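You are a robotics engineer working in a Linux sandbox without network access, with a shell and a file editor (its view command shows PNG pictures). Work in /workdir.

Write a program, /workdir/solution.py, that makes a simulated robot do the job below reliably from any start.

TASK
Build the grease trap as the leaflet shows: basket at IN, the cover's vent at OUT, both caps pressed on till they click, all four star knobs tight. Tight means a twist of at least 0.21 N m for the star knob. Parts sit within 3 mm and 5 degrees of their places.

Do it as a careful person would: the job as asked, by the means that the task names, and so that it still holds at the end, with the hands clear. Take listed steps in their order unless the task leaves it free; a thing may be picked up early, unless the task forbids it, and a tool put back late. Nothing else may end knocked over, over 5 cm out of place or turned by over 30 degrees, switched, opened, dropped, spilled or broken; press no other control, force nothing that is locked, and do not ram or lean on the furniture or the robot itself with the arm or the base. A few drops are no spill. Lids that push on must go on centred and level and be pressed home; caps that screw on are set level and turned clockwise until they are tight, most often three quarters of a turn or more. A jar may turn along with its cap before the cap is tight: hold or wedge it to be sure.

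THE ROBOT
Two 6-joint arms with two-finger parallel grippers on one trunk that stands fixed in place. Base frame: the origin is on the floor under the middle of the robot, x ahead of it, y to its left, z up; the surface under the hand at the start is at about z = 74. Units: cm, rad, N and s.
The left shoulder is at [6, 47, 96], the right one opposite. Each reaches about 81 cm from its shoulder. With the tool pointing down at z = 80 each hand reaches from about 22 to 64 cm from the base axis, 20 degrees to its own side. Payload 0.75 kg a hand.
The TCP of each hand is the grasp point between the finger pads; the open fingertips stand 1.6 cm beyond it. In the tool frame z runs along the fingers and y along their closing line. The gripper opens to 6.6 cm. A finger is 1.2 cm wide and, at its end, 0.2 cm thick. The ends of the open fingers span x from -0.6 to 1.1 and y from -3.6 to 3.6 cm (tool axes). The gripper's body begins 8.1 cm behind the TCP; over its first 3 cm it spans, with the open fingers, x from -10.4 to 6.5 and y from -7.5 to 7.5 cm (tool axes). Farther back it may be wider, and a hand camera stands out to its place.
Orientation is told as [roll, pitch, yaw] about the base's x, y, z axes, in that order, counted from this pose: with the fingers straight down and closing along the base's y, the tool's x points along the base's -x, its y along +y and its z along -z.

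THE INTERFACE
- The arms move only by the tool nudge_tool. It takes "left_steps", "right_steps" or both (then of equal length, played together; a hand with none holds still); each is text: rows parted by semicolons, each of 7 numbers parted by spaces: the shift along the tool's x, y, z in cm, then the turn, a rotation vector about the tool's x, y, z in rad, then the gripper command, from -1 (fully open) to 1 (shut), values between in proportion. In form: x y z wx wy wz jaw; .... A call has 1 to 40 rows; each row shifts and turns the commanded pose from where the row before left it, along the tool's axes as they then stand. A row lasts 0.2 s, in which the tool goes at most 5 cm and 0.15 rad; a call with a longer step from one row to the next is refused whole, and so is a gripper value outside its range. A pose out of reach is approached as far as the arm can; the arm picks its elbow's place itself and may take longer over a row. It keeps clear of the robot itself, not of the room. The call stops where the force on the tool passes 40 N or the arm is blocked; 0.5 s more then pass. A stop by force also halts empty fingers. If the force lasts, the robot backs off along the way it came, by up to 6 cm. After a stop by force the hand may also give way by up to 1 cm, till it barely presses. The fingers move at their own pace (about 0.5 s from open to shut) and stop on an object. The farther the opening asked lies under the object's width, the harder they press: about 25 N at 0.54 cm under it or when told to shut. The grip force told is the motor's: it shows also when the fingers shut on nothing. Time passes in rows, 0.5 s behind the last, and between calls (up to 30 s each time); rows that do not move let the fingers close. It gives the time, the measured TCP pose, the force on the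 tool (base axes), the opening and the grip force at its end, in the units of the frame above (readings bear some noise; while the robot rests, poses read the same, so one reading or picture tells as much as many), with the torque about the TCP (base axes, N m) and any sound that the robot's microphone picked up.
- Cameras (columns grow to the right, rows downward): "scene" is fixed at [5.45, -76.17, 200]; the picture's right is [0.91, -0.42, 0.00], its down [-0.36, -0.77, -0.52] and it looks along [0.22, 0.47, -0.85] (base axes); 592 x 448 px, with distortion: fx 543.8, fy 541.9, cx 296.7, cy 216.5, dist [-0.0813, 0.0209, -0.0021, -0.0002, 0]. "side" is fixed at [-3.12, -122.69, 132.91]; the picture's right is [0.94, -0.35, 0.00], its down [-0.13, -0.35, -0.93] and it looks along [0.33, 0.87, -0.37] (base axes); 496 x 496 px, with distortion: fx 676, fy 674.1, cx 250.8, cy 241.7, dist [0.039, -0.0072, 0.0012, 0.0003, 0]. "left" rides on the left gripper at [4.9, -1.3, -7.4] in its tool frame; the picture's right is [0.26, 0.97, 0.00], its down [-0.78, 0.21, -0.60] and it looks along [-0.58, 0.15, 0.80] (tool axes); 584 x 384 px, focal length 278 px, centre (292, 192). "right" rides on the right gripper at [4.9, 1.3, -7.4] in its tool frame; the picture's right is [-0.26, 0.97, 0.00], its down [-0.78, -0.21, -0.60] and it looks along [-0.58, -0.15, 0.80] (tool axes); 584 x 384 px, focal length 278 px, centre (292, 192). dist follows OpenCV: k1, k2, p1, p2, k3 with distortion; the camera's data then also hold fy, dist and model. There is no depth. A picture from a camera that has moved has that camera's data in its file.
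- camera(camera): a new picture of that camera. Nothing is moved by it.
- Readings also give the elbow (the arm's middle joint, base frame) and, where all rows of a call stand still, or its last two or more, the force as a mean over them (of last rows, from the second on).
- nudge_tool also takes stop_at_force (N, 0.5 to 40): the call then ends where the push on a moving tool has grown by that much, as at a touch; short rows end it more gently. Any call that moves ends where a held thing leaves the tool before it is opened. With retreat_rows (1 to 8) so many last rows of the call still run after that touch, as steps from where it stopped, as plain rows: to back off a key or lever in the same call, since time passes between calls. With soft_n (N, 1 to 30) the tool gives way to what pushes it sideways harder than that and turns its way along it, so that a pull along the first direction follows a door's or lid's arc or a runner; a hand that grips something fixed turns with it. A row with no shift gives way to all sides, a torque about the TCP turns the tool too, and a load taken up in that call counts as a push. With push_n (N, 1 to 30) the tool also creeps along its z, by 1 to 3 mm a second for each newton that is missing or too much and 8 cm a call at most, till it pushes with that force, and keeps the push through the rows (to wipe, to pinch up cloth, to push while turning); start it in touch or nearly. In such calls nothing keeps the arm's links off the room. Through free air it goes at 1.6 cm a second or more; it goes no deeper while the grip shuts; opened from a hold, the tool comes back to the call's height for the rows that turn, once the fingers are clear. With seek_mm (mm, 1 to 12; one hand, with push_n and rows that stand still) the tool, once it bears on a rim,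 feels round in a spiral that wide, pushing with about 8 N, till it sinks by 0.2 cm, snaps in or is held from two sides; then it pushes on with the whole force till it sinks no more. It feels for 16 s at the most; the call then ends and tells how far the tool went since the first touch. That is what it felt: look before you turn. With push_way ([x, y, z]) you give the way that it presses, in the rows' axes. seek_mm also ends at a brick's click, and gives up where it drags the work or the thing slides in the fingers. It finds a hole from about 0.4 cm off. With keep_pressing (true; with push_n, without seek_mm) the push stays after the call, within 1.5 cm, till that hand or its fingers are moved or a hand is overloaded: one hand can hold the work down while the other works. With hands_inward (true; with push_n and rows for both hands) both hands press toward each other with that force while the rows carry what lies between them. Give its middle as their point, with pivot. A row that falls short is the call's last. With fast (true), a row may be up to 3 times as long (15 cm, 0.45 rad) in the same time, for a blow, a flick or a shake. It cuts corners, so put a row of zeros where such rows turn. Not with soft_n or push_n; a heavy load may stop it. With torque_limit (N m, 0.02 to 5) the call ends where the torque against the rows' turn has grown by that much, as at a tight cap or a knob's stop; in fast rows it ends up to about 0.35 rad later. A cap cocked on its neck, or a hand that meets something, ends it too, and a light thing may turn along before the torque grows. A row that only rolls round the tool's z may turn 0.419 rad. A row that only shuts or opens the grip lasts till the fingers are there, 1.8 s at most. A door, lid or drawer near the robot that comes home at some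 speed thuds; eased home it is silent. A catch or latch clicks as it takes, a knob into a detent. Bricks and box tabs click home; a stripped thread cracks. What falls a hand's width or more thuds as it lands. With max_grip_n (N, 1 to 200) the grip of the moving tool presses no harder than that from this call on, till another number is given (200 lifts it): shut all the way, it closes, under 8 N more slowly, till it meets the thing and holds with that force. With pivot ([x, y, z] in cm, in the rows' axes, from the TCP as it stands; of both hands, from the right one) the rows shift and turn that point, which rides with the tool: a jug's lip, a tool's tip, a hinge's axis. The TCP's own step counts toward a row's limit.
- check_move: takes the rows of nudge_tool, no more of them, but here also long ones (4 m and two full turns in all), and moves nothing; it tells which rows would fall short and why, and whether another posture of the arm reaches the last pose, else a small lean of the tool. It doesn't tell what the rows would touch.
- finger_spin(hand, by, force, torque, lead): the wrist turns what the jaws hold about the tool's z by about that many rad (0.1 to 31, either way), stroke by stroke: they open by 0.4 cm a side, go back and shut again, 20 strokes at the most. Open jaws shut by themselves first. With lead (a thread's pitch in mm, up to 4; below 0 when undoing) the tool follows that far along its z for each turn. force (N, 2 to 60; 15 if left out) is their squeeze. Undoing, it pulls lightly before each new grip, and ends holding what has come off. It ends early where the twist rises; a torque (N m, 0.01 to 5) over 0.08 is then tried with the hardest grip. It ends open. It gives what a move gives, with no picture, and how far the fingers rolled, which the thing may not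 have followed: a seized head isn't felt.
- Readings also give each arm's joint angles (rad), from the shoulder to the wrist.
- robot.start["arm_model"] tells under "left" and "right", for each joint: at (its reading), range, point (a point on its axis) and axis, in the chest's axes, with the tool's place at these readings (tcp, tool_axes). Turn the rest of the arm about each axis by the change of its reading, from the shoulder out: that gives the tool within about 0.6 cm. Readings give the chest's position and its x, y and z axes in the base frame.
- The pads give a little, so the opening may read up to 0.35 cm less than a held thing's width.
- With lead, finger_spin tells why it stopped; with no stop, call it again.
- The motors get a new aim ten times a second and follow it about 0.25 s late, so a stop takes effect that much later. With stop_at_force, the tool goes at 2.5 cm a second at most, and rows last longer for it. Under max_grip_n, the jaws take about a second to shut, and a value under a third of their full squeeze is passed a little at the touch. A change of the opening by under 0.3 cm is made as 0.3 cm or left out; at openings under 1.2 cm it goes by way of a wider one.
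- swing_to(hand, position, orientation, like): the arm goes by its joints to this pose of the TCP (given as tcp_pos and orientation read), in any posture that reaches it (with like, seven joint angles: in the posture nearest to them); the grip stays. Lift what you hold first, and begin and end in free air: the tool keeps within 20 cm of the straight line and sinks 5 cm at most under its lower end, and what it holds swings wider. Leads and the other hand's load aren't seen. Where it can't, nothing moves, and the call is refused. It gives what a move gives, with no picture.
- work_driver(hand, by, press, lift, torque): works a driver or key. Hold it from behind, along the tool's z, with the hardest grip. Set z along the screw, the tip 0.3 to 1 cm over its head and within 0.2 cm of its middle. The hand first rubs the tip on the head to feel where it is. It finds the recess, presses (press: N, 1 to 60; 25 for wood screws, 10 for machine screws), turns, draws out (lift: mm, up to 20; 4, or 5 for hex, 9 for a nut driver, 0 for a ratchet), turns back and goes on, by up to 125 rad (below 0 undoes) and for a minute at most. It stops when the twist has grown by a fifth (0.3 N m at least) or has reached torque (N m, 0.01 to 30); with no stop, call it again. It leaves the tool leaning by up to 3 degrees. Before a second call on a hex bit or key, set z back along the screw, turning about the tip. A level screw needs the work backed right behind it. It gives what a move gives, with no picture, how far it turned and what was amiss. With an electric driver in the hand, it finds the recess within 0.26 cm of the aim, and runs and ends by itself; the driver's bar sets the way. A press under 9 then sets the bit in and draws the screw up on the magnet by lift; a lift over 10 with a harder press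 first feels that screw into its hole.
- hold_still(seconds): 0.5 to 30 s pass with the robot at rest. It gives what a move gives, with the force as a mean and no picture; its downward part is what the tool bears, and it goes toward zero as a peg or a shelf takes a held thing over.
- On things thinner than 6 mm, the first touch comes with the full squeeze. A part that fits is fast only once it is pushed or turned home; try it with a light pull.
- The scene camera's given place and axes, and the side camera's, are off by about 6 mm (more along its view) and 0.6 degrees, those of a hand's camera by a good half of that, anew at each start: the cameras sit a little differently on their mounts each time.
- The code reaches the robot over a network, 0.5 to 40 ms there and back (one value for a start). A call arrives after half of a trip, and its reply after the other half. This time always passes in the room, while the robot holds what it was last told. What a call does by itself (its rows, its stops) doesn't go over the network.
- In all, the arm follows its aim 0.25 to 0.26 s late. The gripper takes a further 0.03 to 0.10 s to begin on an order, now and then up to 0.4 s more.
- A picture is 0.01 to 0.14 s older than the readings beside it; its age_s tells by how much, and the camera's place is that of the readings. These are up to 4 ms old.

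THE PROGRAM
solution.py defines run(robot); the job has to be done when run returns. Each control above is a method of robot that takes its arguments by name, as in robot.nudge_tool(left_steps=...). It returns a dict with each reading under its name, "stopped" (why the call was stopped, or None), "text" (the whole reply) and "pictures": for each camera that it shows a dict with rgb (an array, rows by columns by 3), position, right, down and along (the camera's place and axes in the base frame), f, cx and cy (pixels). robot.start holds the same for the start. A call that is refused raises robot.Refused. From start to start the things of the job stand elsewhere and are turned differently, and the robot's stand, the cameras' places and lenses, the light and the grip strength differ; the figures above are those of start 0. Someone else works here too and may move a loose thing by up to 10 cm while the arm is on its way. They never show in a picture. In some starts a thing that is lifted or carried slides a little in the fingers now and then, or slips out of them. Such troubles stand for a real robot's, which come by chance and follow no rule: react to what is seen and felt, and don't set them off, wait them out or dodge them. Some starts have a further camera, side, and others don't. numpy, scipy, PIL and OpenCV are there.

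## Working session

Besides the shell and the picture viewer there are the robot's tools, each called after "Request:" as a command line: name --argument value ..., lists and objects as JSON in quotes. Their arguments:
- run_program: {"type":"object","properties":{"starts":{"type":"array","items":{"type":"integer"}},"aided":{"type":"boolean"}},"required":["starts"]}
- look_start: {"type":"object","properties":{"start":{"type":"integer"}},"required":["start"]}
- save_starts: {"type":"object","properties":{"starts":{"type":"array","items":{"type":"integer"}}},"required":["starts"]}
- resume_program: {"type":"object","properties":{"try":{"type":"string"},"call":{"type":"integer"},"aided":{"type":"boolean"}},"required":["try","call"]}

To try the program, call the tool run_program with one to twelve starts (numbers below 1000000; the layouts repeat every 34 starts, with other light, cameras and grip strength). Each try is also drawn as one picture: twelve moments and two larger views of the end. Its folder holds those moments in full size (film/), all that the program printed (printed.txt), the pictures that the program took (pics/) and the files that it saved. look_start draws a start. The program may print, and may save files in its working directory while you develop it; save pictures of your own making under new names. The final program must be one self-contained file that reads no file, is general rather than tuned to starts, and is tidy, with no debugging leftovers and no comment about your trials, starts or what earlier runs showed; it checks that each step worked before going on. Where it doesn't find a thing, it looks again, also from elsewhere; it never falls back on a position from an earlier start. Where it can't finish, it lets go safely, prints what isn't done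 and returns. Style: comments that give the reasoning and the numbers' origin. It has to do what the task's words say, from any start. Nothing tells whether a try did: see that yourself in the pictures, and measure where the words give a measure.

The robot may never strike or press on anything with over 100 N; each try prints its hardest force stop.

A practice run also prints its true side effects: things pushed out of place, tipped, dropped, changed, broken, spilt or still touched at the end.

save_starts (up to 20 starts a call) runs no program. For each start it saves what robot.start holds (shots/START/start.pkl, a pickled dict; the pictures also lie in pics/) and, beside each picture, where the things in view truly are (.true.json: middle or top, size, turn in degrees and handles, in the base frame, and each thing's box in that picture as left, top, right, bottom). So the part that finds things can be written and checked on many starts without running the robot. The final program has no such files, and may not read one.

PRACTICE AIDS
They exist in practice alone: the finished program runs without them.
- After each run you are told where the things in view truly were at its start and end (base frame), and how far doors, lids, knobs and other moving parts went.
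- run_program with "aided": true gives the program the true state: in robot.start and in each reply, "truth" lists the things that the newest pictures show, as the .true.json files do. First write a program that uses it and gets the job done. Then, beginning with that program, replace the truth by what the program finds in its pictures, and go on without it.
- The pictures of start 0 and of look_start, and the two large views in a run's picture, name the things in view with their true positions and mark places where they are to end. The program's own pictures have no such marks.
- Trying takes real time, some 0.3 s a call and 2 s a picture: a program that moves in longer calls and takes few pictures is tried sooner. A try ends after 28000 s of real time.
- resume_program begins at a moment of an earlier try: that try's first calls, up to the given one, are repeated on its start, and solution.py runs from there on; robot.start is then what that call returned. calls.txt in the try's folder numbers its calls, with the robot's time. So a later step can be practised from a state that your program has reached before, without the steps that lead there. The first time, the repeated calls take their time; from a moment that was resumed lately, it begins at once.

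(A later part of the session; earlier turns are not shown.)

```bash
cd /workdir; cat dev/ma_station.py dev/mb_handle.py
```

```text
from m9_plan import *
# ======================================================================================
# Stations. Neither arm reaches all over the tank from above, so the tank is drawn to where they do.
# ======================================================================================
UPRIGHT_REACH = 56.5                            # from the shoulder, for a hand that turns a knob without leaning


def level_poses(places):
    """Poses on the table for rows of x, y and yaw."""
    poses = np.tile(np.eye(4), (len(places), 1, 1))
    poses[:, :3, :3] = Rotation.from_rotvec(np.outer(places[:, 2], Z)).as_matrix()
    poses[:, :3, 3] = np.c_[places[:, :2], np.full(len(places), STAND)]
    return poses


def place_of(T):
    return np.array([T[0, 3], T[1, 3], yaw_of(T)])


def haul(a, b):
    """How far the tank's ends travel between places."""
    return np.linalg.norm((b - a)[..., :2], axis=-1) + 13 * np.abs(wrap((b - a)[..., 2]))


class Stations(Planner):
    def leeway(self, places):
        """How far the tank at these places is from meeting a loose thing, or from leaving the table."""
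        points = np.vstack([apply(thing.pose, thing.kind.balls[:, :3]) for thing in self.things
                            if thing is not self.tank and thing.seat is None])
        points = points[np.abs(points[:, 1]) < 36]
        half = np.c_[np.where(points[:, 2] > TABLE + 6, 15.6, 13), np.where(points[:, 2] > TABLE + 11, 9.9, 8)]
        poses = level_poses(places)
        gaps = [(np.abs((points - part[:, None, :3, 3]) @ part[:, :3, :2]) - half).max(2).min(1)
                for part in np.array_split(poses, len(poses) // 200 + 1)]
        feet = placed(np.array([(x * 13, y * 8, 0, 0) for x, y in product(BOTH, BOTH)], float), poses)
        return np.minimum(np.concatenate(gaps) - 1.2, self.on_table(feet).min(1) + 1.0)

    def rate_stations(self):
        """List the places where the tank can stand, and what each step would cost with the tank there."""
        places = np.mgrid[33:60:1.5, -14:17:1.5, -np.pi:np.pi - 0.01:np.pi / 18].reshape(3, -1).T
        self.stations = places[self.leeway(places) > 0]
        things = []
        for step in STEPS:
            things.append(self.choose(step, things))
        self.station_costs = np.array([self.rate(thing, step) for thing, step in zip(things, STEPS)]).T

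    def rate(self, thing, step):
        poses = level_poses(self.stations)
        grasps, turns, seats = GRASPS[thing.name], thing.kind.turns, poses @ step.seat
        reach = np.min([np.linalg.norm(seats[:, :2, 3] - arm.shoulder[:2], axis=1) for arm in self.arms], 0)
        turning = (thing.name == "star knob") * np.interp(reach - UPRIGHT_REACH, (-2, 0, 0.1), (0, 0.3, 3.0))
        if thing.seat is not None:
            return 4 * turning
        alike = np.array([thing.pose @ turn(Z * k * 2 * np.pi / turns) for k in range(turns)])
        own = grasps.costs + self.crowding(thing, self.tank.pose @ step.seat, np.arange(len(grasps.costs)),
                                           [(self.tank.shape, self.tank.pose)])
        fitting, best = np.flatnonzero(own < own.min() + (0.01 if turns > 2 else 2)), np.inf
        for arm in self.arms:
            takes = self.usable(arm, thing, alike, self.rise_for(thing)).min(0)
            # A part can be set down and taken anew, but there is little room for that where both arms reach.
            detour = np.inf if "plate" in thing.name else 2.5 if np.isfinite(takes).any() and thing.name != "cover" else 5
            takes = own[fitting] + np.minimum(takes[fitting], detour)
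            good = np.argsort(takes)[:80]
            puts = np.vstack([self.grasp_costs(arm, thing, part, step.clear, fitting[good])
                              for part in np.array_split(seats, 8)])
            best = np.minimum(best, (1.5 * puts + takes[good]).min(1))
        beside = (np.abs(((thing.middle - poses[:, :3, 3])[:, None] @ poses[:, :3, :2])[:, 0]) - (13, 9.9)).max(1)
        best += 0.1 * np.maximum(9 - beside, 0) * (thing.middle[2] < TABLE + 8)        # the hand needs room by the part
        return np.minimum(best + turning, 12)

    def best_station(self, costs):
        """Where the tank should go for steps with these costs, with at most one more move to come; None to stay."""
        def effort(a, b):
            return 1.3 + 0.03 * haul(a, b)

        places, here, totals = self.stations, place_of(self.tank.pose), costs.sum(1)
        for k in range(1, costs.shape[1]):
            tails = costs[:, k:].sum(1)
            later = np.argsort(tails)[:30]
            totals = np.minimum(totals, costs[:, :k].sum(1) + (effort(places[:, None], places[later]) + tails[later]).min(1))
        nearest, best = np.argmin(haul(here, places)), np.argmin(totals + effort(here, places))
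        if haul(here, places[nearest]) > 3 or totals[best] + effort(here, places[best]) < totals[nearest]:
            return places[best]

    def station_for(self, thing, step, test):
        """The best station for a part's step at which the test raises no setback; None if the tank is there."""
        costs, here = self.station_costs[:, STEPS.index(step):].copy(), self.tank.pose
        costs[:, 0] = self.rate(thing, step)
        for _ in range(8):
            goal = self.best_station(costs)
            self.set_tank(here if goal is None else level_poses(goal[None])[0])
            try:
                test()
                return goal
            except Setback as setback:
                costs[haul(place_of(self.tank.pose), self.stations) < 6, 0] += 8
                reason = setback
            finally:
                self.set_tank(here)
        raise reason

    def way_to(self, goal):
        """Places of the tank, a cm apart, that lead to the goal: straight, or with a turn at a roomy spot."""
        here, ways = place_of(self.tank.pose), []
        for angle in wrap(goal[2] - here[2]) + np.array([-2 * np.pi, 0, 2 * np.pi]):
            end = np.r_[goal[:2], here[2] + angle]
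            spots = np.mgrid[38:57:2.0, -10:13:2.0].reshape(2, -1).T
            if abs(angle) < 4.5:
                ways += [[here, end]] + [[here, np.r_[spot, here[2]], np.r_[spot, end[2]], end] for spot in spots]

        def filled(corners, every):
            return np.vstack([here, *(np.linspace(a, b, int(norm((b - a) * [1, 1, 13]) / every) + 2)[1:]
                                      for a, b in zip(corners, corners[1:]))])

        def cost(corners):
            places = filled(corners, 2.5)
            return (np.linalg.norm(np.diff(places, axis=0) * [1, 1, 13], axis=1).sum()
                    + 30 * np.maximum(0.5 - self.leeway(places), 0).sum())

        return filled(min(ways, key=cost), 1.0)

    def best_pinch(self, thing, poses):
        """The arm and grasp that draw a thing farthest along these poses, and through how many of them."""
        loose = [(other.shape, other.pose) for other in self.things if other is not thing and other.seat is None]
        best = (-np.inf,)
        for arm in self.arms:
            first = self.usable(arm, thing, poses[:1], 0)[0] + self.own_costs(thing)
            chosen = np.flatnonzero(np.isfinite(first))
            if len(chosen):
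                costs = self.grasp_costs(arm, thing, poses, 0, chosen)
                costs += [self.crowding(thing, pose, chosen, loose) for pose in poses]
                # Each cm gained is worth a little, and arriving saves a new grasp.
                worth = (0.06 * np.arange(len(poses)) + (np.arange(len(poses)) == len(poses) - 1))[:, None]
                worth = worth - np.maximum.accumulate(costs) - 0.3 * first[chosen]
                worth[:min(3, len(poses) - 1)] = -np.inf
                last, k = np.unravel_index(np.argmax(worth), worth.shape)
                best = max(best, (worth[last, k], arm, chosen[k], last + 1), key=lambda pinch: pinch[0])
        if best[0] == -np.inf:
            raise Setback(f"neither hand can draw the {thing.name} on")
        return best[1:]
from ma_station import *
# ======================================================================================
# Handling: locating a thing closely, taking it, drawing it along and setting it down.
# ======================================================================================
SEEN = 0.36                                     # right fits find 0.42 to 0.8 of the edges, wrong ones under 0.3


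class Handler(Stations):
    def free_arms(self):
        return [arm for arm in self.arms if not arm.held]

    def built_in(self):
        return [thing for thing in self.things if thing.seat is not None]

    def close_views(self, thing):
        """Two pictures of where a thing should be, 30 degrees apart, from as near as shows all of it."""
        spot = thing.middle
        arm = min(self.free_arms(), key=lambda arm: norm(spot - arm.shoulder))
        distance = min(15 + 1.5 * thing.shape.radius, 35)
        self.make_way(arm, spot)
        first = self.look_down(arm, spot, distance, thing)
        return [first, self.look_down(arm, spot, distance, thing, first)]

    def recognise(self, thing, views, hint):
        """Set a thing's pose from pictures that show it about where the hint says. False if they do not."""
        near = apply(hint, thing.shape.middle)
        found = fit(thing.shape, hint, spread(0.5, 0.4, 2, 3), views, self.others(thing))
        others = self.besides(thing)
        if not found or found.share < 0.45 or thing.shape.radius < 3:      # small things fit almost anywhere
            found = find(thing.kind, views, others, near, hint) or find(thing.kind, views[::-1], others, near)
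        if not found:
            return False
        # What lies about level does so exactly, unless the pictures clearly say otherwise.
        if tilt_of(found.pose) < 12 * DEG:
            loose, upright = (fit(thing.shape, T, spread(0.3, 0.3, tilt, 5), views, others) for T, tilt in (
                (found.pose, 3), (flat(*found.pose[:3, 3], yaw_of(found.pose)), 0.2)))
            found = upright if upright and loose and upright.score > 0.85 * loose.score else found
        self.set_pose(thing, found.pose)
        return True

    def besides(self, thing):
        """The things that stay where they are if this one is moved."""
        return self.others(thing, *(self.built_in() if thing is self.tank else ()))

    def set_pose(self, thing, pose):
        if thing is self.tank:                  # its ends look alike, but nobody has turned it right round
            self.set_tank(pose if pose[:3, 0] @ thing.pose[:3, 0] > 0 else pose @ ABOUT_FACE)
        elif thing.kind.turns == 12 and tilt_of(pose) > 0.1:        # a round thing: let its x lie level
            thing.pose = pose @ turn(Z * np.arctan2(-pose[2, 0], pose[2, 1]))
        else:
            thing.pose = pose

    def locate(self, thing):
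        """Look at a thing where it should be; if it is not there, search the table from there outward."""
        if self.recognise(thing, self.close_views(thing), thing.pose):
            return
        for view in self.sweep(self.free_arms(), thing.middle):
            found = find(thing.kind, [view], self.besides(thing))
            if found:
                self.set_pose(thing, found.pose)
                if self.recognise(thing, self.close_views(thing), thing.pose):
                    return
        raise Setback(f"the {thing.name} is nowhere to be seen")

    def take(self, arm, thing, grasp):
        """Close the fingers on a thing, after a last look from just behind the grasp."""
        grasps = GRASPS[thing.name]
        grip, width = grasps.poses[grasp], grasps.widths[grasp]
        self.make_way(arm, thing.middle)
        arm.jaw = grasps.openings[grasp]
        self.go(arm, thing.pose @ grip @ shift(-BACK * Z))
        found = fit(thing.shape, thing.pose, spread(0.2, 0.06, 0.5, 1.5), [self.picture(arm)], self.others(thing))
        if not found or found.share < SEEN:
            raise Setback(f"the {thing.name} is no longer where it was")
        if thing is self.tank:
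            self.set_tank(found.pose)
        else:
            thing.pose = found.pose
        tool = thing.pose @ grip
        arrived = arm.move(tool @ shift(-3.2 * Z), tool, pace=1.3)
        if arrived:
            arm.settle(tool, 0.12)
            arm.grip(0.0)
        if not arrived or not max(width - 0.45, 0.12) < arm.opening < width + 0.45:
            opening = arm.opening
            thing.misses.append(grasp)
            self.release(arm)
            raise Setback(f"the fingers missed the {thing.name}: they stand {opening:.1f} cm apart")
        arm.held, arm.hold, arm.width = thing, inv(arm.tool) @ thing.pose, arm.opening
        arm.hold[1, 3] -= apply(arm.hold, grip[:3, 3])[1]           # the fingers draw it to their middle

    def lift(self, arm):
        """Raise the held thing till it is free, as far as the arm reaches."""
        poses = np.array([shift(cm * Z) @ arm.tool for cm in np.linspace(self.rise_for(arm.held), 0.5, 10)])
        if not arm.move(poses[np.argmax(arm.margin(poses) > -0.1)], pace=1.3) or not arm.still_holds():
            raise Setback(f"the {arm.held.name} did not come up")

    def release(self, arm):
        """Open the fingers by 0.7 cm a side and draw them back."""
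        self.others()
        arm.held = None
        arm.grip(min(arm.opening + 1.4, OPEN))
        arm.move(arm.tool @ shift(-BACK * Z), pace=1.5)

    def drag(self, goal):
        """Draw the tank to a station by an end wall or the cover's handle, with as many grasps as that needs."""
        tank = self.tank
        for _ in range(0 if goal is None else 8):
            self.locate(tank)
            if haul(place_of(tank.pose), goal) < 1.5:
                return
            poses = level_poses(self.way_to(goal))
            arm, grasp, count = self.best_pinch(tank, poses)
            self.go(self.other(arm), PARKED)
            self.take(arm, tank, grasp)
            grip = inv(level(tank.pose, tank.pose[2, 3])) @ arm.tool
            poses[:, 2, 3] = tank.pose[2, 3]
            if arm.follow(arm.joints(poses[1:count] @ grip), pace=1.5):
                arm.settle(poses[count - 1] @ grip, 0.3)
            pose = level(arm.tool @ arm.hold, STAND)
            self.release(arm)
            self.set_tank(pose)
```

```bash
cd /workdir; cat dev/mc_insert.py dev/md_knob.py dev/me_main.py
```

```text
from mb_handle import *
# ======================================================================================
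# Building in. The free hand's camera watches the part and the tank together, so that what the arms' readings
# are still off by drops out.
# ======================================================================================
# A pinched part can slide along the pads and swivel between them, but hardly move across them (tool axes).
SLIDE = np.diag(np.array([0.25, 0.12, 0.25, 0.8 * DEG, 3 * DEG, 0.8 * DEG]) ** 2)
# Larger slips are sought from these starting points, the smallest first.
SLIPS = [shift(0.6 * x, 0, 0.6 * z) @ turn(k * 8 * DEG * Y)
         for x, z, k in sorted(product(range(-4, 5), repeat=3), key=lambda slip: norm(np.multiply(slip, (1.4, 1, 1.2))))[:130]]
FIT_ERROR = spread(0.04, 0.04, 0.1, 0.1)        # no fit is better than the shapes are


def carried(point, T):
    """How a small step about a point moves the pose T."""
    J = np.eye(6)
    J[:3, 3:] = np.cross(np.eye(3), T[:3, 3] - point).T
    return J


def way_in(step, side):
    """A part's poses, told from its seat, from just over the mouth to just inside it."""
    over = shift((step.mouth + 0.5) * Z)
    if step.name in FITTINGS:                   # first the groove meets the wall, 0.6 cm deeper the web meets the notch
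        return [over, shift((step.mouth - 0.8) * Z), shift((step.mouth - 1.8) * Z)]
    if "plate" not in step.name:
        return [over, shift(max(step.mouth - 1.3, -0.3) * Z)]
    # A plate has 1.5 mm of play a side. So one corner goes in first, 2 mm off its wall, and is then pressed
    # against that wall while the other corner comes down.
    tilted = turn(-side * 5 * DEG * X, about=(0, side * 7.55, 0))
    return [shift(0, -side * 0.2, step.mouth + 0.5) @ tilted, shift(0, -side * 0.2, step.mouth - 0.65) @ tilted,
            shift(0, side * 0.25, step.mouth - 0.75) @ tilted, shift(0, side * 0.25, step.mouth - 0.9),
            shift(0, side * 0.1, step.mouth - 1.8)]


class Inserter(Handler):
    def fit_held(self, arm, view):
        """Measure how the part sits in the fingers. None if the picture does not show that."""
        thing, tool, others, best = arm.held, arm.tool, self.others(arm.held), None
        # A bar that is pinched corner to corner may also roll.
        slide = in_axes(SLIDE + np.diag([0, 0, 0, (0.4 * arm.hold[1, 2]) ** 2, 0, 0]), tool)
        for k, slip in enumerate(SLIPS):
            T = tool @ slip @ arm.hold
            J = carried(tool[:3, 3], T)
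            found = fit(thing.shape, T, J @ slide @ J.T, [view], others, *((24, 1) if k else ()))
            if found and (best is None or found.score > best.score + (0.1 * abs(best.score) if k else 0)):
                best = found
            if best and best.share > 0.6:
                break
        if best and best.share > SEEN:
            thing.pose, arm.hold = best.pose, inv(tool) @ best.pose
            return best

    def register(self, views):
        """Find the tank in these pictures, then correct each camera's pose by how it shows the tank."""
        shape, others = self.tank.shape, self.others(self.tank)
        found = fit(shape, level(self.tank.pose, STAND), spread(0.4, 0.1, 0.3, 1.2), views, others)
        if not found or found.share < SEEN:
            raise Setback("the tank is no longer where it was")
        self.set_tank(found.pose)
        for view in views if len(views) > 1 else ():
            own = fit(shape, found.pose, spread(0.15, 0.15, 0.2, 0.2), [view], others, starts=16)
            if own and own.share > SEEN:
                view.pose = found.pose @ inv(own.pose) @ view.pose

    def sight(self, arm, watched):
        """Measure the held part against the tank."""
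        thing, tank, partner = arm.held, self.tank, self.other(arm)
        # The cover hides the tank, which the watching hand has seen before.
        own = self.picture(partner if watched and thing.name == "cover" else arm)
        held = self.fit_held(arm, own)
        if not held:
            raise Setback(f"the {thing.name} is not seen in the fingers")
        if thing.name == "cover":
            return
        # Unknown are steps of the part, of the tank, and of all that the other camera sees. Each fit narrows
        # them down, and so keeps the next one from settling on the wrong edges.
        poses = {thing: held.pose, tank: level(tank.pose, STAND)}
        steps = np.zeros(18)
        cov = block_diag(held.cov + FIT_ERROR, spread(0.4, 0.1, 0.3, 1.2), spread(0.2, 0.2, 0.3, 0.3))
        one, none = np.eye(6), np.zeros((6, 6))
        sightings, seen = [(own, tank, np.c_[none, one, none])], []
        if watched:
            aside = self.picture(partner)
            sightings = [(aside, tank, np.c_[none, one, carried(held.pose[:3, 3], poses[tank])]), *sightings,
                         (aside, thing, np.c_[one, none, one])]
        for view, target, J in sightings:
            expected = moved(poses[target], J @ steps)
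            found = fit(target.shape, expected, J @ cov @ J.T + FIT_ERROR, [view], self.others(target))
            if found and found.share > SEEN:
                sure = loosened(found.info, FIT_ERROR)
                cov = np.linalg.inv(np.linalg.inv(cov) + J.T @ sure @ J)
                steps = steps + cov @ J.T @ sure @ step_to(expected, found.pose)
                seen.append(target)
        if tank not in seen:
            raise Setback("the tank is no longer where it was")
        arm.hold = inv(arm.tool) @ moved(held.pose, steps[:6])
        self.set_tank(moved(poses[tank], steps[6:12]))

    def watch(self, arm, step, seat, tools):
        """Bring the other hand's camera to where it sees the mouth from aside, clear of these poses of the arm."""
        spot = apply(self.tank.pose @ seat, (step.mouth + 0.4) * Z)
        own = unit((spot - (tools[0] @ arm.mount)[:3, 3]) * [1, 1, 0])
        balls = arm.balls(arm.joints(tools)).reshape(-1, 4)

        def cost(ways, _):
            lean = np.arccos(-ways[:, 2])
            return 1.5 * np.abs(lean - 0.85) + 0.5 * np.abs(unit(ways * [1, 1, 0]) @ own)

        for extra in (0, 6, 12):
            try:
                return self.look(self.other(arm), spot, min(18 + SHAPES[step.name].radius, 30) + extra, cost,
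                                 keep_off=balls)
            except Setback:
                pass

    def set_down(self, arm, pose):
        """Put the held thing down at a pose in which it rests."""
        thing = arm.held
        self.go(arm, shift(3 * Z) @ pose @ inv(arm.hold))
        self.fit_held(arm, self.picture(arm))
        tool = pose @ inv(arm.hold)
        arm.move(shift(2.6 * Z) @ tool, shift(1.2 * Z) @ tool, pace=0.9)
        if arm.tool[2, 3] > tool[2, 3] + 1.75:  # it has missed its slot in the rack
            arm.push(6, seek_mm=6)
        arm.move(shift(-0.3 * Z) @ tool, pace=0.9, bound=True)
        self.release(arm)
        thing.pose = pose

    def insert(self, arm, step, seat):
        """Build the held part in and let go of it."""
        thing, partner, high = arm.held, self.other(arm), shift(step.clear * Z)

        def tool(offset):
            return self.tank.pose @ seat @ offset @ inv(arm.hold)

        def off():
            return inv(self.tank.pose @ seat) @ arm.tool @ arm.hold

        def height():
            return apply(off(), thing.shape.middle)[2] - thing.shape.middle[2]

        if not self.fit_held(arm, self.picture(arm)):
            raise Setback(f"the {thing.name} is not seen in the fingers")
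        tools = np.array([tool(high), tool(np.eye(4))])
        if arm.margin(tools).min() < -0.08:
            raise Setback(f"as it is held, the {thing.name} does not reach its place")
        view = self.watch(arm, step, seat, tools)
        if view:
            self.register([view])
        posture = partner.q
        self.go(arm, tool(shift(0.8 * Z) @ high))                   # it may have slipped lower on the way
        watched = view and (np.abs(partner.q - posture).max() < 0.05 or self.watch(arm, step, seat, tools))
        self.sight(arm, watched)
        over, *way = max((way_in(step, side) for side in BOTH), key=lambda way: arm.margin(tool(way[0])))
        for _ in range(4):
            arm.move(tool(shift(max(min(step.clear, height()) - step.mouth - 0.5, 0) * Z) @ over), tool(over), pace=1.2)
            self.sight(arm, watched)
            arm.clicked = False
            if step.name == "star knob":
                if self.peck(arm, step, tool, off):
                    break
            else:
                arm.settle(tool(over), point=arm.hold[:3, 3])
                if self.enter(arm, step, way, tool, height) and self.is_inside(arm, step, watched, off):
                    break
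            arm.move(shift((step.mouth + 0.8 - height()) * Z) @ arm.tool, pace=1.0)
        else:
            raise Setback(f"the {thing.name} does not go in")
        if step.mouth > 1.2:                    # caps and knobs are as far down as they go
            if height() > 1.0:
                arm.move(tool(shift(0.6 * Z)), pace=1.2, stop_at_force=25)
            if height() < 1.5:
                arm.move(tool(shift(-0.4 * Z)), pace=0.6, bound=True)
            if height() > 0.3:
                arm.push(10)
            if height() > 0.5:
                raise Setback(f"the {thing.name} sticks {height():.1f} cm over its seat")
        self.release(arm)
        thing.clicked = arm.clicked
        views = [self.picture(each) for each in (self.arms if watched else [arm])]
        if not self.confirm(thing, step, seat, views) and not self.confirm(thing, step, seat, self.close_views(thing)):
            raise Setback(f"the {thing.name} is not seen in its place")

    def enter(self, arm, step, way, tool, height):
        """Go on into the mouth. True if the hand has got as low as it then should."""
        if step.name in (*FITTINGS, "cover"):
            for offset in way:
                arm.move(tool(offset), pace=0.6, bound=True)
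                if height() > offset[2, 3] + 0.5:
                    arm.push(6, seek_mm=6)
                if height() > offset[2, 3] + 0.6:
                    return False
            return True
        arm.move(*(tool(offset) for offset in way), pace=0.6, bound=True)
        if step.name.endswith("cap"):
            if not arm.clicked:
                arm.push(30, **({"seek_mm": 4} if height() > step.mouth - 0.2 else {}))
            return arm.clicked or height() < step.mouth - 0.35
        return height() < step.mouth - 0.7

    def peck(self, arm, step, tool, off):
        """Get a knob onto its stud and start the thread.

        Within about 1 mm of the stud's middle the knob sinks by 3.5 mm, but sight is only good to 1.5 mm, and
        the robot's own search slides off the stud's end. So the knob is dabbed on lightly, each time where
        the bore is now most likely to be. The first dab is aimed aside, to feel how high that end is."""
        spots = np.mgrid[-0.4:0.41:0.04, -0.4:0.41:0.04].reshape(2, -1).T
        chances = np.exp(-0.5 * (spots ** 2).sum(1) / 0.13 ** 2)
        aim, drift, top = np.array([0.4, 0.0]), np.zeros(2), None
        for k in range(14):
            up, over, down = (arm.joints(tool(shift(*(aim - drift), step.mouth + z))) for z in (1.2, 0.4, -0.45))
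            # Every joint comes from the same side each time, so that its friction errs alike and can be allowed for.
            way = np.where(down > over, 1, -1)
            arm.follow([over - way * np.maximum(np.abs(over - up), 0.007)], pace=0.9, bound=k > 0)
            arm.follow([over, down], pace=0.5)
            *landed, height = off()[:3, 3]
            top = height if top is None else max(top, height)
            if height < top - 0.22:
                arm.move(tool(shift(*(aim - drift), height - 0.3) @ step.turns[-1]), pace=0.7, bound=True)
                return True
            drift += (0.6 if k else 1) * np.clip(landed - aim, -0.3, 0.3)
            chances *= 1 - 0.9 * np.exp(-0.5 * ((spots - landed) ** 2).sum(1) / 0.09 ** 2)
            aim = spots[np.argmax(chances)]
        return False

    def is_inside(self, arm, step, watched, off):
        """A part that has caught on the rim slides or swivels in the fingers, and the hand does not feel that."""
        if step.mouth < 5:
            return True
        self.sight(arm, watched)
        corners = arm.held.shape.corners
        feet = corners[np.abs(corners[:, 2]) < 0.01]
        moves = apply(off(), feet) - feet
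        return (np.abs(moves[:, :2]).max() < (0.7 if step.name == "basket" else 0.4)
                and moves[:, 2].max() < step.mouth - (1.1 if step.name in FITTINGS else 0.6))

    def confirm(self, thing, step, seat, views):
        """True if a part that has been let go is seen in its place."""
        if step.name != "cover":
            self.register(views)
        goal = self.tank.pose @ seat @ step.turns[-1] @ shift(0.55 * Z * (step.name == "star knob"))
        # The guides leave a part next to no play, but for a knob's turn; the cover has hidden the tank for a while.
        cov = {"star knob": spread(0.12, 0.3, 2, 8), "cover": spread(0.3, 0.3, 1, 1)}.get(step.name, spread(0.12, 0.3, 0.5, 1))
        found = fit(thing.shape, goal, cov, views, self.others(thing))
        if not found or found.share < SEEN:
            return False
        thing.pose = found.pose
        return self.is_seated(thing, step)

    def is_seated(self, thing, step):
        """Whether a part stands in its seat as it was last seen; if so, it goes with the tank from now on."""
        seen, middle = inv(self.tank.pose) @ thing.pose, thing.shape.middle
        seat = min(step.seats, key=lambda seat: norm(seat - seen))
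        off = apply(seen, middle) - apply(seat, middle)
        # A cap has yet to be pressed and a knob to be turned down. Nothing can stand lower than its seat.
        high = step.mouth + 0.1 if step.mouth < 1.2 else 0.4
        if norm(off[:2]) > (0.7 if step.name == "cover" else 0.4) or off[2] > high or tilt_of(seen) > 8 * DEG:
            return False
        thing.seat = flat(*seat[:2, 3], seen[2, 3], yaw_of(seen)) if step.name == "star knob" else seat
        self.set_tank(thing.pose @ inv(seat) if step.name == "cover" else self.tank.pose)
        return True

    def press(self, cap):
        """Press a cap home with the shut fingertips."""
        spot = apply(cap.pose, cap.shape.corners[:, 2].max() * Z)
        tools = shift(spot) @ GAZES @ shift(-0.5, 0, -1.6)         # the middle of the fingers' ends
        free = self.gaps(placed(hand_balls(0.0), shift(0.3 * Z) @ tools), self.others(cap)).min(1) > 0.2
        costs = [np.where(free & (arm.margin(shift(3 * Z) @ tools) > 0.05) & (arm.margin(tools) > 0.05),
                          tools[:, 2, 2] + 0.01 * np.abs(arm.joints(tools)[:, 5]), np.inf) for arm in self.arms]
        k, best = np.unravel_index(np.argmin(costs), np.shape(costs))
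        if costs[k][best] == np.inf:
            raise Setback(f"neither hand reaches the {cap.name}")
        arm, tool = self.arms[k], tools[best]
        self.make_way(arm, spot)
        arm.grip(0.0)
        self.go(arm, shift(3 * Z) @ tool)
        arm.clicked = False
        arm.move(shift(1.0 * Z) @ tool, tool, pace=0.8)
        arm.push(30)
        cap.clicked = arm.clicked
        arm.move(shift(3 * Z) @ tool, pace=1.2)
        if not cap.clicked:
            raise Setback(f"the {cap.name} does not click")
from mc_insert import *
# ======================================================================================
# Star knobs: about five turns of 1 mm each, in strokes as long as the arm's reach allows.
# ======================================================================================
LOBE = np.pi / 3
PITCH = 0.1
WIDE = 5.2                                      # opened so far, the fingers pass a cm outside the lobes
TIGHT = 0.33                                    # N m: half as much again as is asked, for what the reading may be off
SPANNER = frame(DOWN, 2.15 * Z)                 # in the knob's frame: across two flats, down to the star's underside


def twist(arm):
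    """The torque against a clockwise turn of the hand, with the friction of its last joint."""
    return -np.dot(arm.reply[arm.name + "_torque"], arm.read[:3, 2])


class Screwer(Inserter):
    def stroke_range(self, knob):
        """The arm, and the turns of its hand (from, down to) through which it can go. The hand has to stand
        upright: then only its last joint moves, whereas the play of the large ones would drag the tank about."""
        angles, best = np.arange(0, 4 * np.pi, 5 * DEG), (-np.inf,)
        axis = self.tank.pose @ shift(*knob.seat[:2, 3], RIM + LID + 0.2)
        tools = np.array([axis @ turn(angle * Z) @ SPANNER for angle in angles])
        for arm in self.arms:
            free = (arm.margin(tools) > 0.04) & (arm.margin(tools @ shift(-3 * Z)) > -0.1)
            free[free] = self.gaps(placed(hand_balls(WIDE), tools[free]), self.others(knob)).min(1, initial=3) > 0.1
            for first, last in np.flatnonzero(np.diff(np.r_[0, free, 0])).reshape(-1, 2):
                if (last - first) * 5 * DEG > 2 * LOBE:
                    worth = min((last - first) * 5 * DEG, 5.5) + arm.margin(tools[(first + last) // 2])
                    best = max(best, (worth, arm, angles[last - 1], angles[first]), key=lambda way: way[0])
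        if len(best) == 1:
            raise Setback("neither hand can turn the knob there")
        return best[1:]

    def see_knob(self, arm, knob):
        """Follow the tank, which wanders a little with each stroke, and see how the knob stands on its stud."""
        views, stud = [self.picture(arm)], knob.seat[:2, 3]
        self.register(views)
        fits = [fit(knob.shape, knob.pose @ turn(k * LOBE / 3 * Z), spread(0.15, 0.2, 0.5, 7), views, self.others(knob))
                for k in range(3)]
        found = max(filter(None, fits), key=lambda found: found.score, default=None)
        seen = found and inv(self.tank.pose) @ found.pose
        if not found or found.share < 0.27 or norm(seen[:2, 3] - stud) > 0.5:
            knob.seat = None
            raise Setback("the knob is not seen on its stud")
        knob.seat = flat(*stud, seen[2, 3], yaw_of(seen))
        self.set_tank(self.tank.pose @ shift(*(seen[:2, 3] - stud), 0))

    def screw(self, knob):
        """Turn a knob down till it is tight."""
        stud, bias, frictions = knob.seat[:2, 3], np.zeros(3), []

        def tool(angle):
            return shift(bias) @ self.tank.pose @ shift(*stud, RIM + LID + 0.2) @ turn(angle * Z) @ SPANNER

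        def arc(a, b):
            """Going clockwise the hand presses with a few newtons, which keeps the thread engaged."""
            return arm.joints(np.array([shift(-0.3 * Z * (b < a)) @ tool(angle)
                                        for angle in np.linspace(a, b, int(abs(b - a) / 0.1) + 2)[1:]]))

        def flats():
            """The hand's turn at which a stroke begins."""
            return first - (first - yaw_of(knob.seat)) % LOBE

        arm, first, last = self.stroke_range(knob)
        self.make_way(arm, knob.middle)
        arm.jaw = WIDE
        self.go(arm, tool(flats()) @ shift(-3 * Z))
        self.see_knob(arm, knob)
        arm.move(tool(flats()) @ shift(-3 * Z), tool(flats()), pace=1.2)
        for _ in range(int(70 / (first - last - LOBE))):            # the thread is 40 rad long
            angle, before = flats(), knob.middle
            if arm.margin(tool((first + last) / 2)) < -0.05:
                raise Setback("the tank has wandered out of reach")
            arm.settle(tool(angle), 0.15)
            arm.grip(0.0)
            if not 2.5 < arm.opening < 3.2:
                raise Setback("the fingers missed the knob")
            if arm.follow(arc(angle, last), pace=3.2, bound=True, torque_limit=0.15):
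                frictions.append(twist(arm))
                now = last
            else:
                now = angle + 0.3 - (0.3 + yaw_of(inv(tool(angle)) @ arm.tool)) % (2 * np.pi)
                # In free strokes the reading is all friction; what comes on top of that is the knob's. That
                # grows by 0.01 N m a degree, so if 45 degrees more do not bring it, the stop had another cause.
                aim, over = TIGHT + (np.median(frictions) if len(frictions) > 2 else 0.13), 0
                end = max(last, now - 45 * DEG)
                while now > end + 0.02 and over < 2:
                    arm.follow(arc(now, now - 0.06), pace=1.0, bound=True)
                    now, over = now - 0.06, over + 1 if twist(arm) > aim - 0.03 else 0
                if over == 2:
                    arm.grip(WIDE)
                    arm.move(arm.tool @ shift(-3 * Z), pace=1.5)
                    return self.see_knob(arm, knob)
            knob.seat = flat(*stud, knob.seat[2, 3] - PITCH * (angle - now) / (2 * np.pi), now)
            arm.grip(WIDE)
            arm.follow(arc(now, flats()), pace=3.2)
            self.see_knob(arm, knob)
            # Where the hand has drawn the knob, there its true middle is: aim the other way by as much.
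            bias = np.clip(bias - 0.6 * (knob.middle - before) * [1, 1, 0], -0.35, 0.35)
        raise Setback("the knob does not get tight")
from md_knob import *
# ======================================================================================
# The job.
# ======================================================================================
TRIES = 7


class Builder(Screwer):
    def __init__(self, robot):
        super().__init__(robot)
        self.done = 0                           # how many of the steps are done
        self.part = self.source = None          # the part of the step in hand, and where it was taken from

    def work(self, step):
        """Go on with a step from wherever it stands."""
        self.part = thing = self.part or self.choose(step)
        for _ in range(5):
            arm = next((arm for arm in self.arms if arm.held), None)
            if thing.seat is not None:
                if step.name == "star knob":
                    self.drag(self.station_for(thing, step, lambda: self.stroke_range(thing)))
                    self.screw(thing)
                elif step.name.endswith("cap") and not thing.clicked:
                    self.press(thing)
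                return self.absorb(thing)
            if arm:
                margins = [arm.margin(np.array([T, shift(step.clear * Z) @ T]) @ way @ inv(arm.hold)).min()
                           for T in self.tank.pose @ step.seats for way in step.turns]
                self.insert(arm, step, step.seats[np.argmax(np.reshape(margins, (len(step.seats), -1)).min(1))])
                continue
            self.locate(thing)
            if self.is_seated(thing, step):
                continue
            self.drag(self.station_for(thing, step, lambda: self.plan(thing, step)))
            arm, grasp, pose, final = self.plan(thing, step)
            self.take(arm, thing, grasp)
            self.source = thing.pose
            self.lift(arm)
            if final:
                self.insert(arm, step, min(step.seats, key=lambda seat: norm(self.tank.pose @ seat - pose)))
            else:
                self.set_down(arm, pose)
        raise Setback(f"the {thing.name} keeps being set down")

    def recover(self, put_back):
        """After a setback: get the hands free of the things, and see where the tank now is."""
        for arm in self.arms:
            if arm.held is self.tank or arm.held and not arm.still_holds():
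                thing = arm.held
                self.release(arm)
                thing.pose = level(thing.pose, STAND)
            elif arm.held:
                self.fit_held(arm, self.picture(arm))
                self.lift(arm)
                self.go(arm, shift(4 * Z) @ self.source @ inv(arm.hold))
                if put_back:
                    self.set_down(arm, self.source)
            elif self.room(arm, [arm.q])[0] < 1.0:
                self.release(arm)
        self.locate(self.tank)

    def build(self):
        for step in STEPS[self.done:]:
            for attempt in range(TRIES):
                try:
                    if attempt:
                        self.recover(put_back=attempt % 2 == 0)
                    self.work(step)
                    break
                except Setback as setback:
                    print(f"{step.name}: {setback}")
            else:
                raise Setback(f"{TRIES} tries were in vain")
            self.done, self.part, self.source = self.done + 1, None, None

    def withdraw(self):
        """Put back what is still in a hand, and take both hands clear."""
        for arm in self.arms:
            try:
                if arm.held:
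                    self.recover(put_back=True)
                self.go(arm, PARKED)
            except Setback as setback:
                print(f"the {arm.name} arm stays where it is: {setback}")


def run(robot):
    builder = Builder(robot)
    try:
        builder.look_round()
        builder.rate_stations()
        builder.build()
        print("The grease trap is built.")
    except Setback as setback:
        print(f"Given up: {setback}. Not done: {', '.join(step.name for step in STEPS[builder.done:])}.")
    builder.withdraw()
```

```bash
cd /workdir; cat dev/drv.py dev/dbg.py tmp/mk.py tmp/sm.py tmp/build.py tmp/ed.py; echo ------; cat tmp/t34.py tmp/t35.py; cat dev/rp.py
```

```text
"""Development driver: tracing and checkpoints."""
from me_main import *
import dbg
from dbg import *
cv2.setNumThreads(1)
def short(r): return ' | '.join(l for l in r['text'].split('\n') if not l.startswith(('right_','left_','chest','left joints','right joints','clock')))
def setup(overlays=True):
    B=Builder
    import m8_world,mb_handle,mc_insert,md_knob,me_main
    record([m8_world,mb_handle,mc_insert,md_knob,me_main])
    trace(B)
    f=lambda p:None if p is None else '(%.1f,%.1f,%.0f)'%(p[0],p[1],p[2]/DEG)
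    wrap_method(B,'work',before=lambda w,s:(log('=== WORK',w.done,s.name),save(w,f'step{w.done}')))
    wrap_method(B,'screw',before=lambda w,k:(log('=== SCREW'),save(w,f'screw{w.done}')),after=lambda r,w,k:log(' screwed',fmt(k.seat),tru(k)))
    wrap_method(B,'insert',before=lambda w,a,s,seat:(log(' insert',a.name,'lean',round(np.arccos(min(1,-(w.tank.pose@seat@inv(a.hold))[2,2]))/DEG)),save(w,f'insert{w.done}')))
    wrap_method(B,'station_for',after=lambda r,w,t,s,_:log(' station',f(place_of(w.tank.pose)),'->',f(r)))
    wrap_method(B,'stroke_range',after=lambda r,w,k:log(' strokes',r[0].name,'range',round((r[1]-r[2])/DEG)))
    wrap_method(B,'press',before=lambda w,c:log(' PRESS'))
    wrap_method(B,'see_knob',after=lambda r,w,a,k:log('   knob',fmt(k.seat),[(t['centre'],t['yaw']) for t in P[0].truth if t['name']=='star knob' and norm(k.middle-t['centre'])<2]))
    wrap_method(B,'set_down',before=lambda w,a,p:log(' set_down',fmt(p)))
    wrap_method(B,'recover',before=lambda w,put_back:log(' RECOVER',put_back))
    wrap_method(B,'watch',after=lambda r,w,*a:r or log(' NO WATCH'))
    wrap_method(B,'enter',before=lambda w,a,s,wy,t,h:log('  before',fmt(inv(w.tank.pose@s.seat)@a.tool@a.hold)),after=lambda r,w,a,s,wy,t,h:log('  enter',r,'height %.2f'%h(),fmt(inv(w.tank.pose@s.seat)@a.tool@a.hold),a.force))
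    wrap_method(B,'is_inside',after=lambda r,w,*a:r or log('  NOT INSIDE'))
    wrap_method(B,'release',before=lambda w,a:a.held and log('  release',fmt(inv(w.tank.pose)@a.tool@a.hold),a.force,a.opening))
    wrap_method(B,'add',after=lambda r,w,n,p:log(' found',n,fmt(p),tru(w.things[-1])))
    wrap_method(Arm,'push',before=lambda a,force,**k:log('  prepush',a.force),after=lambda r,a,force,**k:log('  push',force,k,a.clicked,short(a.reply)[:130]))
    pk=B.peck
    def peck(w,a,s,tool,off):
        L=[]
        def o(): T=off(); L.append('(%.2f %.2f %.2f)'%tuple(T[:3,3])); return T
        r=pk(w,a,s,tool,o); log('  peck',r,len(L),*L,'|',fmt(off())); return r
    B.peck=peck
    wrap_method(B,'sight',after=lambda r,w,a,wd:(w.others(),log('  sight',fmt(inv(w.tank.pose)@a.held.pose),tru(a.held),'| tank',tru(w.tank))))
    c=B.confirm
    def confirm(w,t,s,seat,views):
        try: return c(w,t,s,seat,views)
        finally:
            r=P[0].fit; log('  confirm',t.seat is not None,r and f'{r.share:.2f} n{r.count} '+fmt(inv(w.tank.pose)@r.pose),tru(t),'| tank',fmt(w.tank.pose),tru(w.tank))
    B.confirm=confirm
    tw=md_knob.twist
    def twist(a): r=tw(a); log('   twist %.2f'%r,a.opening,'q6 %.2f'%a.q[5]); return r
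    md_knob.twist=twist
def main(robot,run=None,call=0,until=99,overlays=True,hook=None,post=None,skip=0):
    robot=start(robot,call); setup(overlays); del STEPS[:skip]; until-=skip
    try:
        if run:
            w=load(glob.glob(f'/workdir/runs/{run}*/ck_{call}.pkl')[0])
        else:
            w=Builder(robot); w.look_round(); log('offsets',w.left.offsets/DEG,w.right.offsets/DEG); w.rate_stations()
        if hook: hook(w)
        del STEPS[until:]
        w.build()
        if until+skip>=14: w.withdraw(); log('DONE',P[0].clock); post and post(w)
        else: save(w,'end')
    except Exception: log(traceback.format_exc())
def knobtest(w):
    knob=w.pieces.pop(2); w.things.append(knob); w.set_tank(w.tank.pose)
    w.tank.shape=w.tank.kind.shape=joined([(SHAPES['closed tank'],np.eye(4)),*((p.shape,p.seat) for p in w.pieces)],0.5)
    stud=knob.seat[:2,3]
    arm,first,last=w.stroke_range(knob); first-=min(1.0,max(0,first-last-2.5))
    tool=lambda a:w.tank.pose@shift(*stud,RIM+LID+0.2)@turn(a*Z)@SPANNER
    flats=lambda:first-(first-yaw_of(knob.seat))%LOBE
    tq=lambda:-np.dot(arm.reply[arm.name+'_torque'],arm.read[:3,2])
    arm.jaw=WIDE; w.go(arm,tool(flats())@shift(-3*Z)); w.see_knob(arm,knob)
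    a=flats(); arm.move(tool(a+0.3)@shift(-3*Z),tool(a+0.3)); arm.move(tool(a),pace=1); log('free',tq()); arm.settle(tool(a)); arm.grip(0.0)
    for k in range(1,20):
        arm.follow(arm.joints(np.array([tool(a-0.05*k)])),pace=1.0,bound=True); t=tq(); arm.picture()
        kn=[x['yaw'] for x in P[0].truth if x['name']=='star knob' and norm(knob.middle-x['centre'])<2]; cv=[x['yaw'] for x in P[0].truth if x['name']=='grease trap cover']
        log('T %.0f %.2f'%(0.05*k/DEG,t),'q6 %.0f'%(arm.q[5]/DEG),arm.opening,kn,cv)
    arm.grip(WIDE); arm.move(arm.tool@shift(-3*Z)); w.see_knob(arm,knob)

"""Development helpers: call counting, checkpoints, logs."""
import sys,os,pickle,time,traceback,glob
import m3_parts,m7_find,m4_vision
from m1_geom import *
np.set_printoptions(precision=2,suppress=True,linewidth=200)
T0=time.process_time()
class Proxy:
    def __init__(s,robot,n=0): s.__dict__.update(r=robot,n=n,truth={},clock=0,last=None,shots=0); open('first_call','w').write(str(n))
    def __getattr__(s,k):
        v=getattr(s.r,k)
        if k in('Refused','start'): return v
        def f(**kw):
            s.n+=1; r=v(**kw); s.clock=r.get('clock',s.clock); s.last=r
            if r.get('stopped'): log('   STOP',k,r['stopped'])
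            for l in r.get('text','').splitlines():
                if l.startswith('heard'): log('   SOUND',l,r.get('heard'))
            th=r.get('truth'); s.shots+=k=='camera'
            if th and k=='camera':
                s.truth=th['things'] if isinstance(th,dict) else th
            return r
        return f
P=[None]
def log(*a): print(f'{P[0].n if P[0] else 0}',*a,flush=True)
def ids():
    d={id(v):('k',k) for k,v in m7_find.KINDS.items()}; d.update({id(v):('s',k) for k,v in m3_parts.SHAPES.items()}); return d
def save(obj,tag):
    D=ids()
    class Pk(pickle.Pickler):
        def persistent_id(s,o): return ('r',0) if o is P[0] else D.get(id(o))
    Pk(open(f'ck_{P[0].n}.pkl','wb')).dump(obj); log('CK',tag,f'{P[0].clock:.0f}s cpu{time.process_time()-T0:.0f}')
def load(path):
    class Up(pickle.Unpickler):
        def persistent_load(s,p): return P[0] if p[0]=='r' else (m7_find.KINDS if p[0]=='k' else m3_parts.SHAPES)[p[1]]
    w=Up(open(path,'rb')).load()
    from copy import copy
    for t in w.things: t.__dict__.setdefault('misses',[]); t.__dict__.setdefault('clicked',False)
    for a in w.arms: a.__dict__.setdefault('clicked',False)
    if not hasattr(w,'pieces'):
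        w.pieces=[]; w.tank.kind=copy(w.tank.kind)
        for t in list(w.things):
            if t.seat is not None: t.seat[2,3]=0.2 if t.seat[2,3]<1 else 6.2; w.absorb(t)
    if w.scene: w.scene.k=0
    return w
def fmt(T): return f'({T[0,3]:.2f} {T[1,3]:.2f} {T[2,3]:.2f} y{yaw_of(T)/DEG:.1f} t{tilt_of(T)/DEG:.1f})'
def stp(v): return '('+' '.join(f'{x:.2f}' for x in v[:3])+' | '+' '.join(f'{x/DEG:.1f}' for x in v[3:])+')'
NM={'tank':'grease trap tank','closed tank':'grease trap cover','basket':'strainer basket','cover':'grease trap cover','board':'lid board','rack':'trap parts board'}
def tru(thing):
    c=[t for t in P[0].truth if t['name']==NM.get(thing.name,thing.name)]
    if not c: return 'truth?'
    m=apply(thing.pose,[0,0,14.83] if thing.name=='closed tank' else m3_parts.SHAPES[thing.name].middle)
    t=min(c,key=lambda t:norm(m-t['centre']))
    return f"E{np.round(m-t['centre'],2)} Y{t['yaw']:.0f} T{t['tilt']}"
VIEWS=[]
def keep(view,things,tag):
    """Save an overlay picture."""
    from show import overlay
    os.makedirs('ov',exist_ok=True)
    cv2.imwrite(f'ov/{P[0].n:04d}_{len(VIEWS):03d}_{tag}.jpg',overlay(view,things,2,tag=f'{P[0].n} {tag}'),[1,88]); VIEWS.append(0)
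def wrap_method(cls,name,before=None,after=None):
    f=getattr(cls,name)
    def g(self,*a,**k):
        if before: before(self,*a,**k)
        r=f(self,*a,**k)
        if after: after(r,self,*a,**k)
        return r
    setattr(cls,name,g)
def start(robot,n=0):
    sys.stdout=open('out.txt','w',buffering=1); P[0]=Proxy(robot,n); return P[0]
FITS=[]
def record(mods):
    """Keep every fit's inputs, for replay offline."""
    import m4_vision
    V=m4_vision.View; init=V.__init__; names={id(v):k for k,v in m3_parts.SHAPES.items()}
    def vi(s,*a,**k): init(s,*a,**k); s.k=P[0].shots
    V.__init__=vi
    out=open('fits.pkl','wb')
    def fit(shape,T,cov,views,others=(),**k):
        r=m4_vision.fit(shape,T,cov,views,others,**k)
        for s in [shape]+[s for s,_ in others]:
            if id(s) not in names: names[id(s)]='tank%d'%len(names); FITS.append(s); pickle.dump(dict(new=names[id(s)],shape=s),out)
        if 1:
            pickle.dump(dict(n=P[0].n,by=sys._getframe(1).f_code.co_name,name=names[id(shape)],T=T,cov=cov,k=k,views=[(v.k,v.pose,cv2.imencode('.png',v.free.astype(np.uint8))[1]) for v in views],others=[(names.get(id(s)),p) for s,p in others],res=r and (r.pose,r.share,r.count),truth=P[0].truth),out); out.flush()
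        P[0].__dict__['fit']=r
        return r
    for m in mods: m.fit=fit
def trace(cls):
    """Log the main methods."""
    wrap_method(cls,'recognise',after=lambda r,w,t,views,hint:log(' rec',t.name,r,fmt(t.pose),tru(t)))
    wrap_method(cls,'take',before=lambda w,a,t,g:log(' take',a.name,t.name,g),after=lambda r,w,a,t,g:log('  took',a.opening,'lean',round(np.arccos(min(1,-a.tool[2,2]))/DEG),tru(t)))
    wrap_method(cls,'fit_held',after=lambda r,w,a,view:log('  held',r and f'{r.share:.2f} n{r.count}','hold',a.hold[:3,3],'%.0f'%(np.arctan2(a.hold[0,2],-a.hold[2,2])/DEG),a.opening))
import sys
# usage: mk.py "args of main"
open('/workdir/solution.py','w').write(f'''import os
os.environ['OMP_NUM_THREADS']=os.environ['OPENBLAS_NUM_THREADS']='1'
import sys; sys.path.insert(0,'/workdir/dev')
from drv import *
def run(robot):
    main(robot,{sys.argv[1] if len(sys.argv)>1 else ''})
''')
"""Short summary of runs: sm.py prefix"""
import sys,glob,re
for d in sorted(glob.glob(f'/workdir/runs/{sys.argv[1]}*')):
    try: L=open(d+'/out.txt').read().split('\n')
    except FileNotFoundError: continue
    print('#####',d.split('/')[-1]); step=None; n=''
    for l in L:
        m=re.match(r'(\d+) (.*)',l)
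        if m: n,t=m.groups()
        else: t=l
        if not l.strip(): continue
        if t.startswith('=== WORK'): step=t.split()[2]
        if not m and not l.startswith('  ') or re.search(r'STOP(?!.*(torque grew|it sank))|SOUND(?!.*snap)|enter False|NOT INSIDE|confirm False|PRESS|set_down|NO WATCH|DONE|rec .* False| -> \(',t) or re.search(r'strokes \w+ lean -?[1-9]',t):
            print(f'[{step}] {n}',t.strip()[:int(sys.argv[2]) if len(sys.argv)>2 else 110])
import glob,re
out=[open('/workdir/dev/head.txt').read()]
for p in sorted(glob.glob('/workdir/dev/m[0-9a-z]_*.py')):
    s=re.sub(r'^from m\w_\w+ import \*\n','',open(p).read(),flags=re.M)
    out.append(s.strip('\n')+'\n\n\n')
open('/workdir/solution.py','w').write(''.join(out).rstrip('\n')+'\n')
def sub(path,*pairs):
    p='/workdir/dev/'+path; s=open(p).read()
    for a,b in zip(pairs[::2],pairs[1::2]):
        assert s.count(a)==1,(path,s.count(a),a[:80])
        s=s.replace(a,b)
    open(p,'w').write(s)
def cut(path,a,b,new):
    """Replace from the start of a up to (not including) b; b=None: to the end."""
    p='/workdir/dev/'+path; s=open(p).read()
    assert s.count(a)==1,(path,s.count(a),a); i=s.index(a); j=len(s) if b is None else s.index(b,i+1)
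    open(p,'w').write(s[:i]+new+s[j:])
------
import sys; sys.path.insert(0,'dev')
from rp import *
def fh(sh,tool,hold,view,others):
    best=None; slide=in_axes(SLIDE,tool); t0=time.time()
    for k,slip in enumerate(SLIPS):
        T=tool@slip@hold; J=carried(tool[:3,3],T)
        found=fit(sh,T,J@slide@J.T,[view],others,*((24,1) if k else ()))
        if found and (best is None or found.score>best.score+(0.1*abs(best.score) if k else 0)): best=found
        if best and best.share>0.6: break
    print(k,round(best.share,2),best.count,stp(step_to(hold,inv(tool)@best.pose)),'%.1fs'%(time.time()-t0)); return best
ims=[]
for run,ns in (('029_start16',(584,595)),('029_start0',(302,313))):
    R=Run(run)
    import dbg; dbg.P[0]=SimpleNamespace(n=0); w=dbg.load(sorted(glob.glob(R.d+'/ck_*.pkl'))[0])
    for n in ns:
        f=[f for f in R.fits if f.n==n and f.by=='fit_held'][0]; sh,T,cov,views,others=R.get(f)
        arm=w.left if 'knob' in f.name else w.right; tool=views[0].pose@inv(arm.mount)
        b=fh(sh,tool,inv(tool)@T,views[0],others); ims.append(overlay(views[0],[(sh,b.pose)],1.3,[120,40,460,330],tag=str(n),others=[]))
sheet(ims,4)
import sys; sys.path.insert(0,'dev')
from rp import *
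R=Run('029_start16'); ims=[]
import dbg; dbg.P[0]=SimpleNamespace(n=0); w=dbg.load(R.d+'/ck_571.pkl'); arm=w.left
for n in (572,584):
    f=[f for f in R.fits if f.n==n and f.by=='fit_held'][0]; sh,T,cov,views,others=R.get(f); v=views[0]
    tool=v.pose@inv(arm.mount); rng=np.random.default_rng(0); best=None
    for k in range(1500):
        S=moved(T,rng.standard_normal(6)*[.5,.5,.6,.12,.12,.3]*(k>0))
        r=fit(sh,S,spread(.2,.3,5,5),views,others,24,1)
        if r and (best is None or r.score>best.score): best=r
    print(best.share,best.count,stp(step_to(inv(tool)@T,inv(tool)@best.pose)),(inv(tool)@best.pose).round(2))
    ims.append(overlay(v,[(sh,best.pose)],4,[210,110,340,230],tag=str(n),others=[]))
sheet(ims,2)
"""Replay of recorded fits."""
import glob,json,pickle,os,time
from me_main import *
from show import overlay,sheet
from dbg import fmt,stp,NM
np.set_printoptions(precision=2,suppress=True,linewidth=200)
class Run:
    def __init__(s,run):
        s.d=sorted(glob.glob(f'/workdir/runs/{run}*'))[0]; s.fits=[]; f=open(s.d+'/fits.pkl','rb')
        try:
            while 1:
                d=pickle.load(f)
                if 'new' in d: SHAPES[d['new']]=d['shape']
                else: s.fits.append(SimpleNamespace(**d))
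        except EOFError: pass
        s.pics=sorted((p for p in glob.glob(s.d+'/pics/*.png') if not os.path.basename(p).startswith('000_')),key=lambda p:int(os.path.basename(p).split('_')[0]))
        if not os.path.exists(s.d+'/first_call') or int(open(s.d+'/first_call').read()): s.pics=s.pics[1:] if len(s.pics)>max(v[0] for f in s.fits for v in f.views) else s.pics
    def view(s,k,pose,free):
        p=s.pics[k-1]; d=json.load(open(p[:-4]+'.json')); d['rgb']=cv2.imread(p)[:,:,::-1]
        v=View(d,pose); v.free=cv2.imdecode(free,0)>0; v.arm=SimpleNamespace(calibrated=True); return v
    def get(s,f): return SHAPES[f.name],f.T,f.cov,[s.view(*v) for v in f.views],[(SHAPES[n],p) for n,p in f.others if n]
def true_pose(f):
    t=[t for t in f.truth if t['name']==NM.get(f.name,f.name)]; m=apply(f.res[0] if f.res else f.T,SHAPES[f.name].middle)
    return min(t,key=lambda t:norm(m-t['centre'])) if t else None
if __name__=='__main__':
    # rp.py run scale cols call[.index][:crop]...   (no call: list)
    import sys; R=Run(sys.argv[1]); ims=[]
    for a in sys.argv[4:]:
        a,*crop=a.split(':'); n,*k=a.split('.'); F=[f for f in R.fits if f.n==int(n)]
        for j,f in enumerate(F): print(n,j,f.by,f.name,len(f.views),f.res and (fmt(f.res[0]),round(f.res[1],2),f.res[2]))
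        f=F[int(k[0]) if k else -1]; sh,T,cov,views,others=R.get(f)
        for v in views:
            im=overlay(v,[(sh,f.res[0] if f.res else T)],float(sys.argv[2]),crop and list(map(int,crop[0].split(','))),tag=a,others=others); ims.append(im)
    if os.path.exists('/workdir/tmp/a.png'): os.remove('/workdir/tmp/a.png')
    sheet(ims,int(sys.argv[3]))
```

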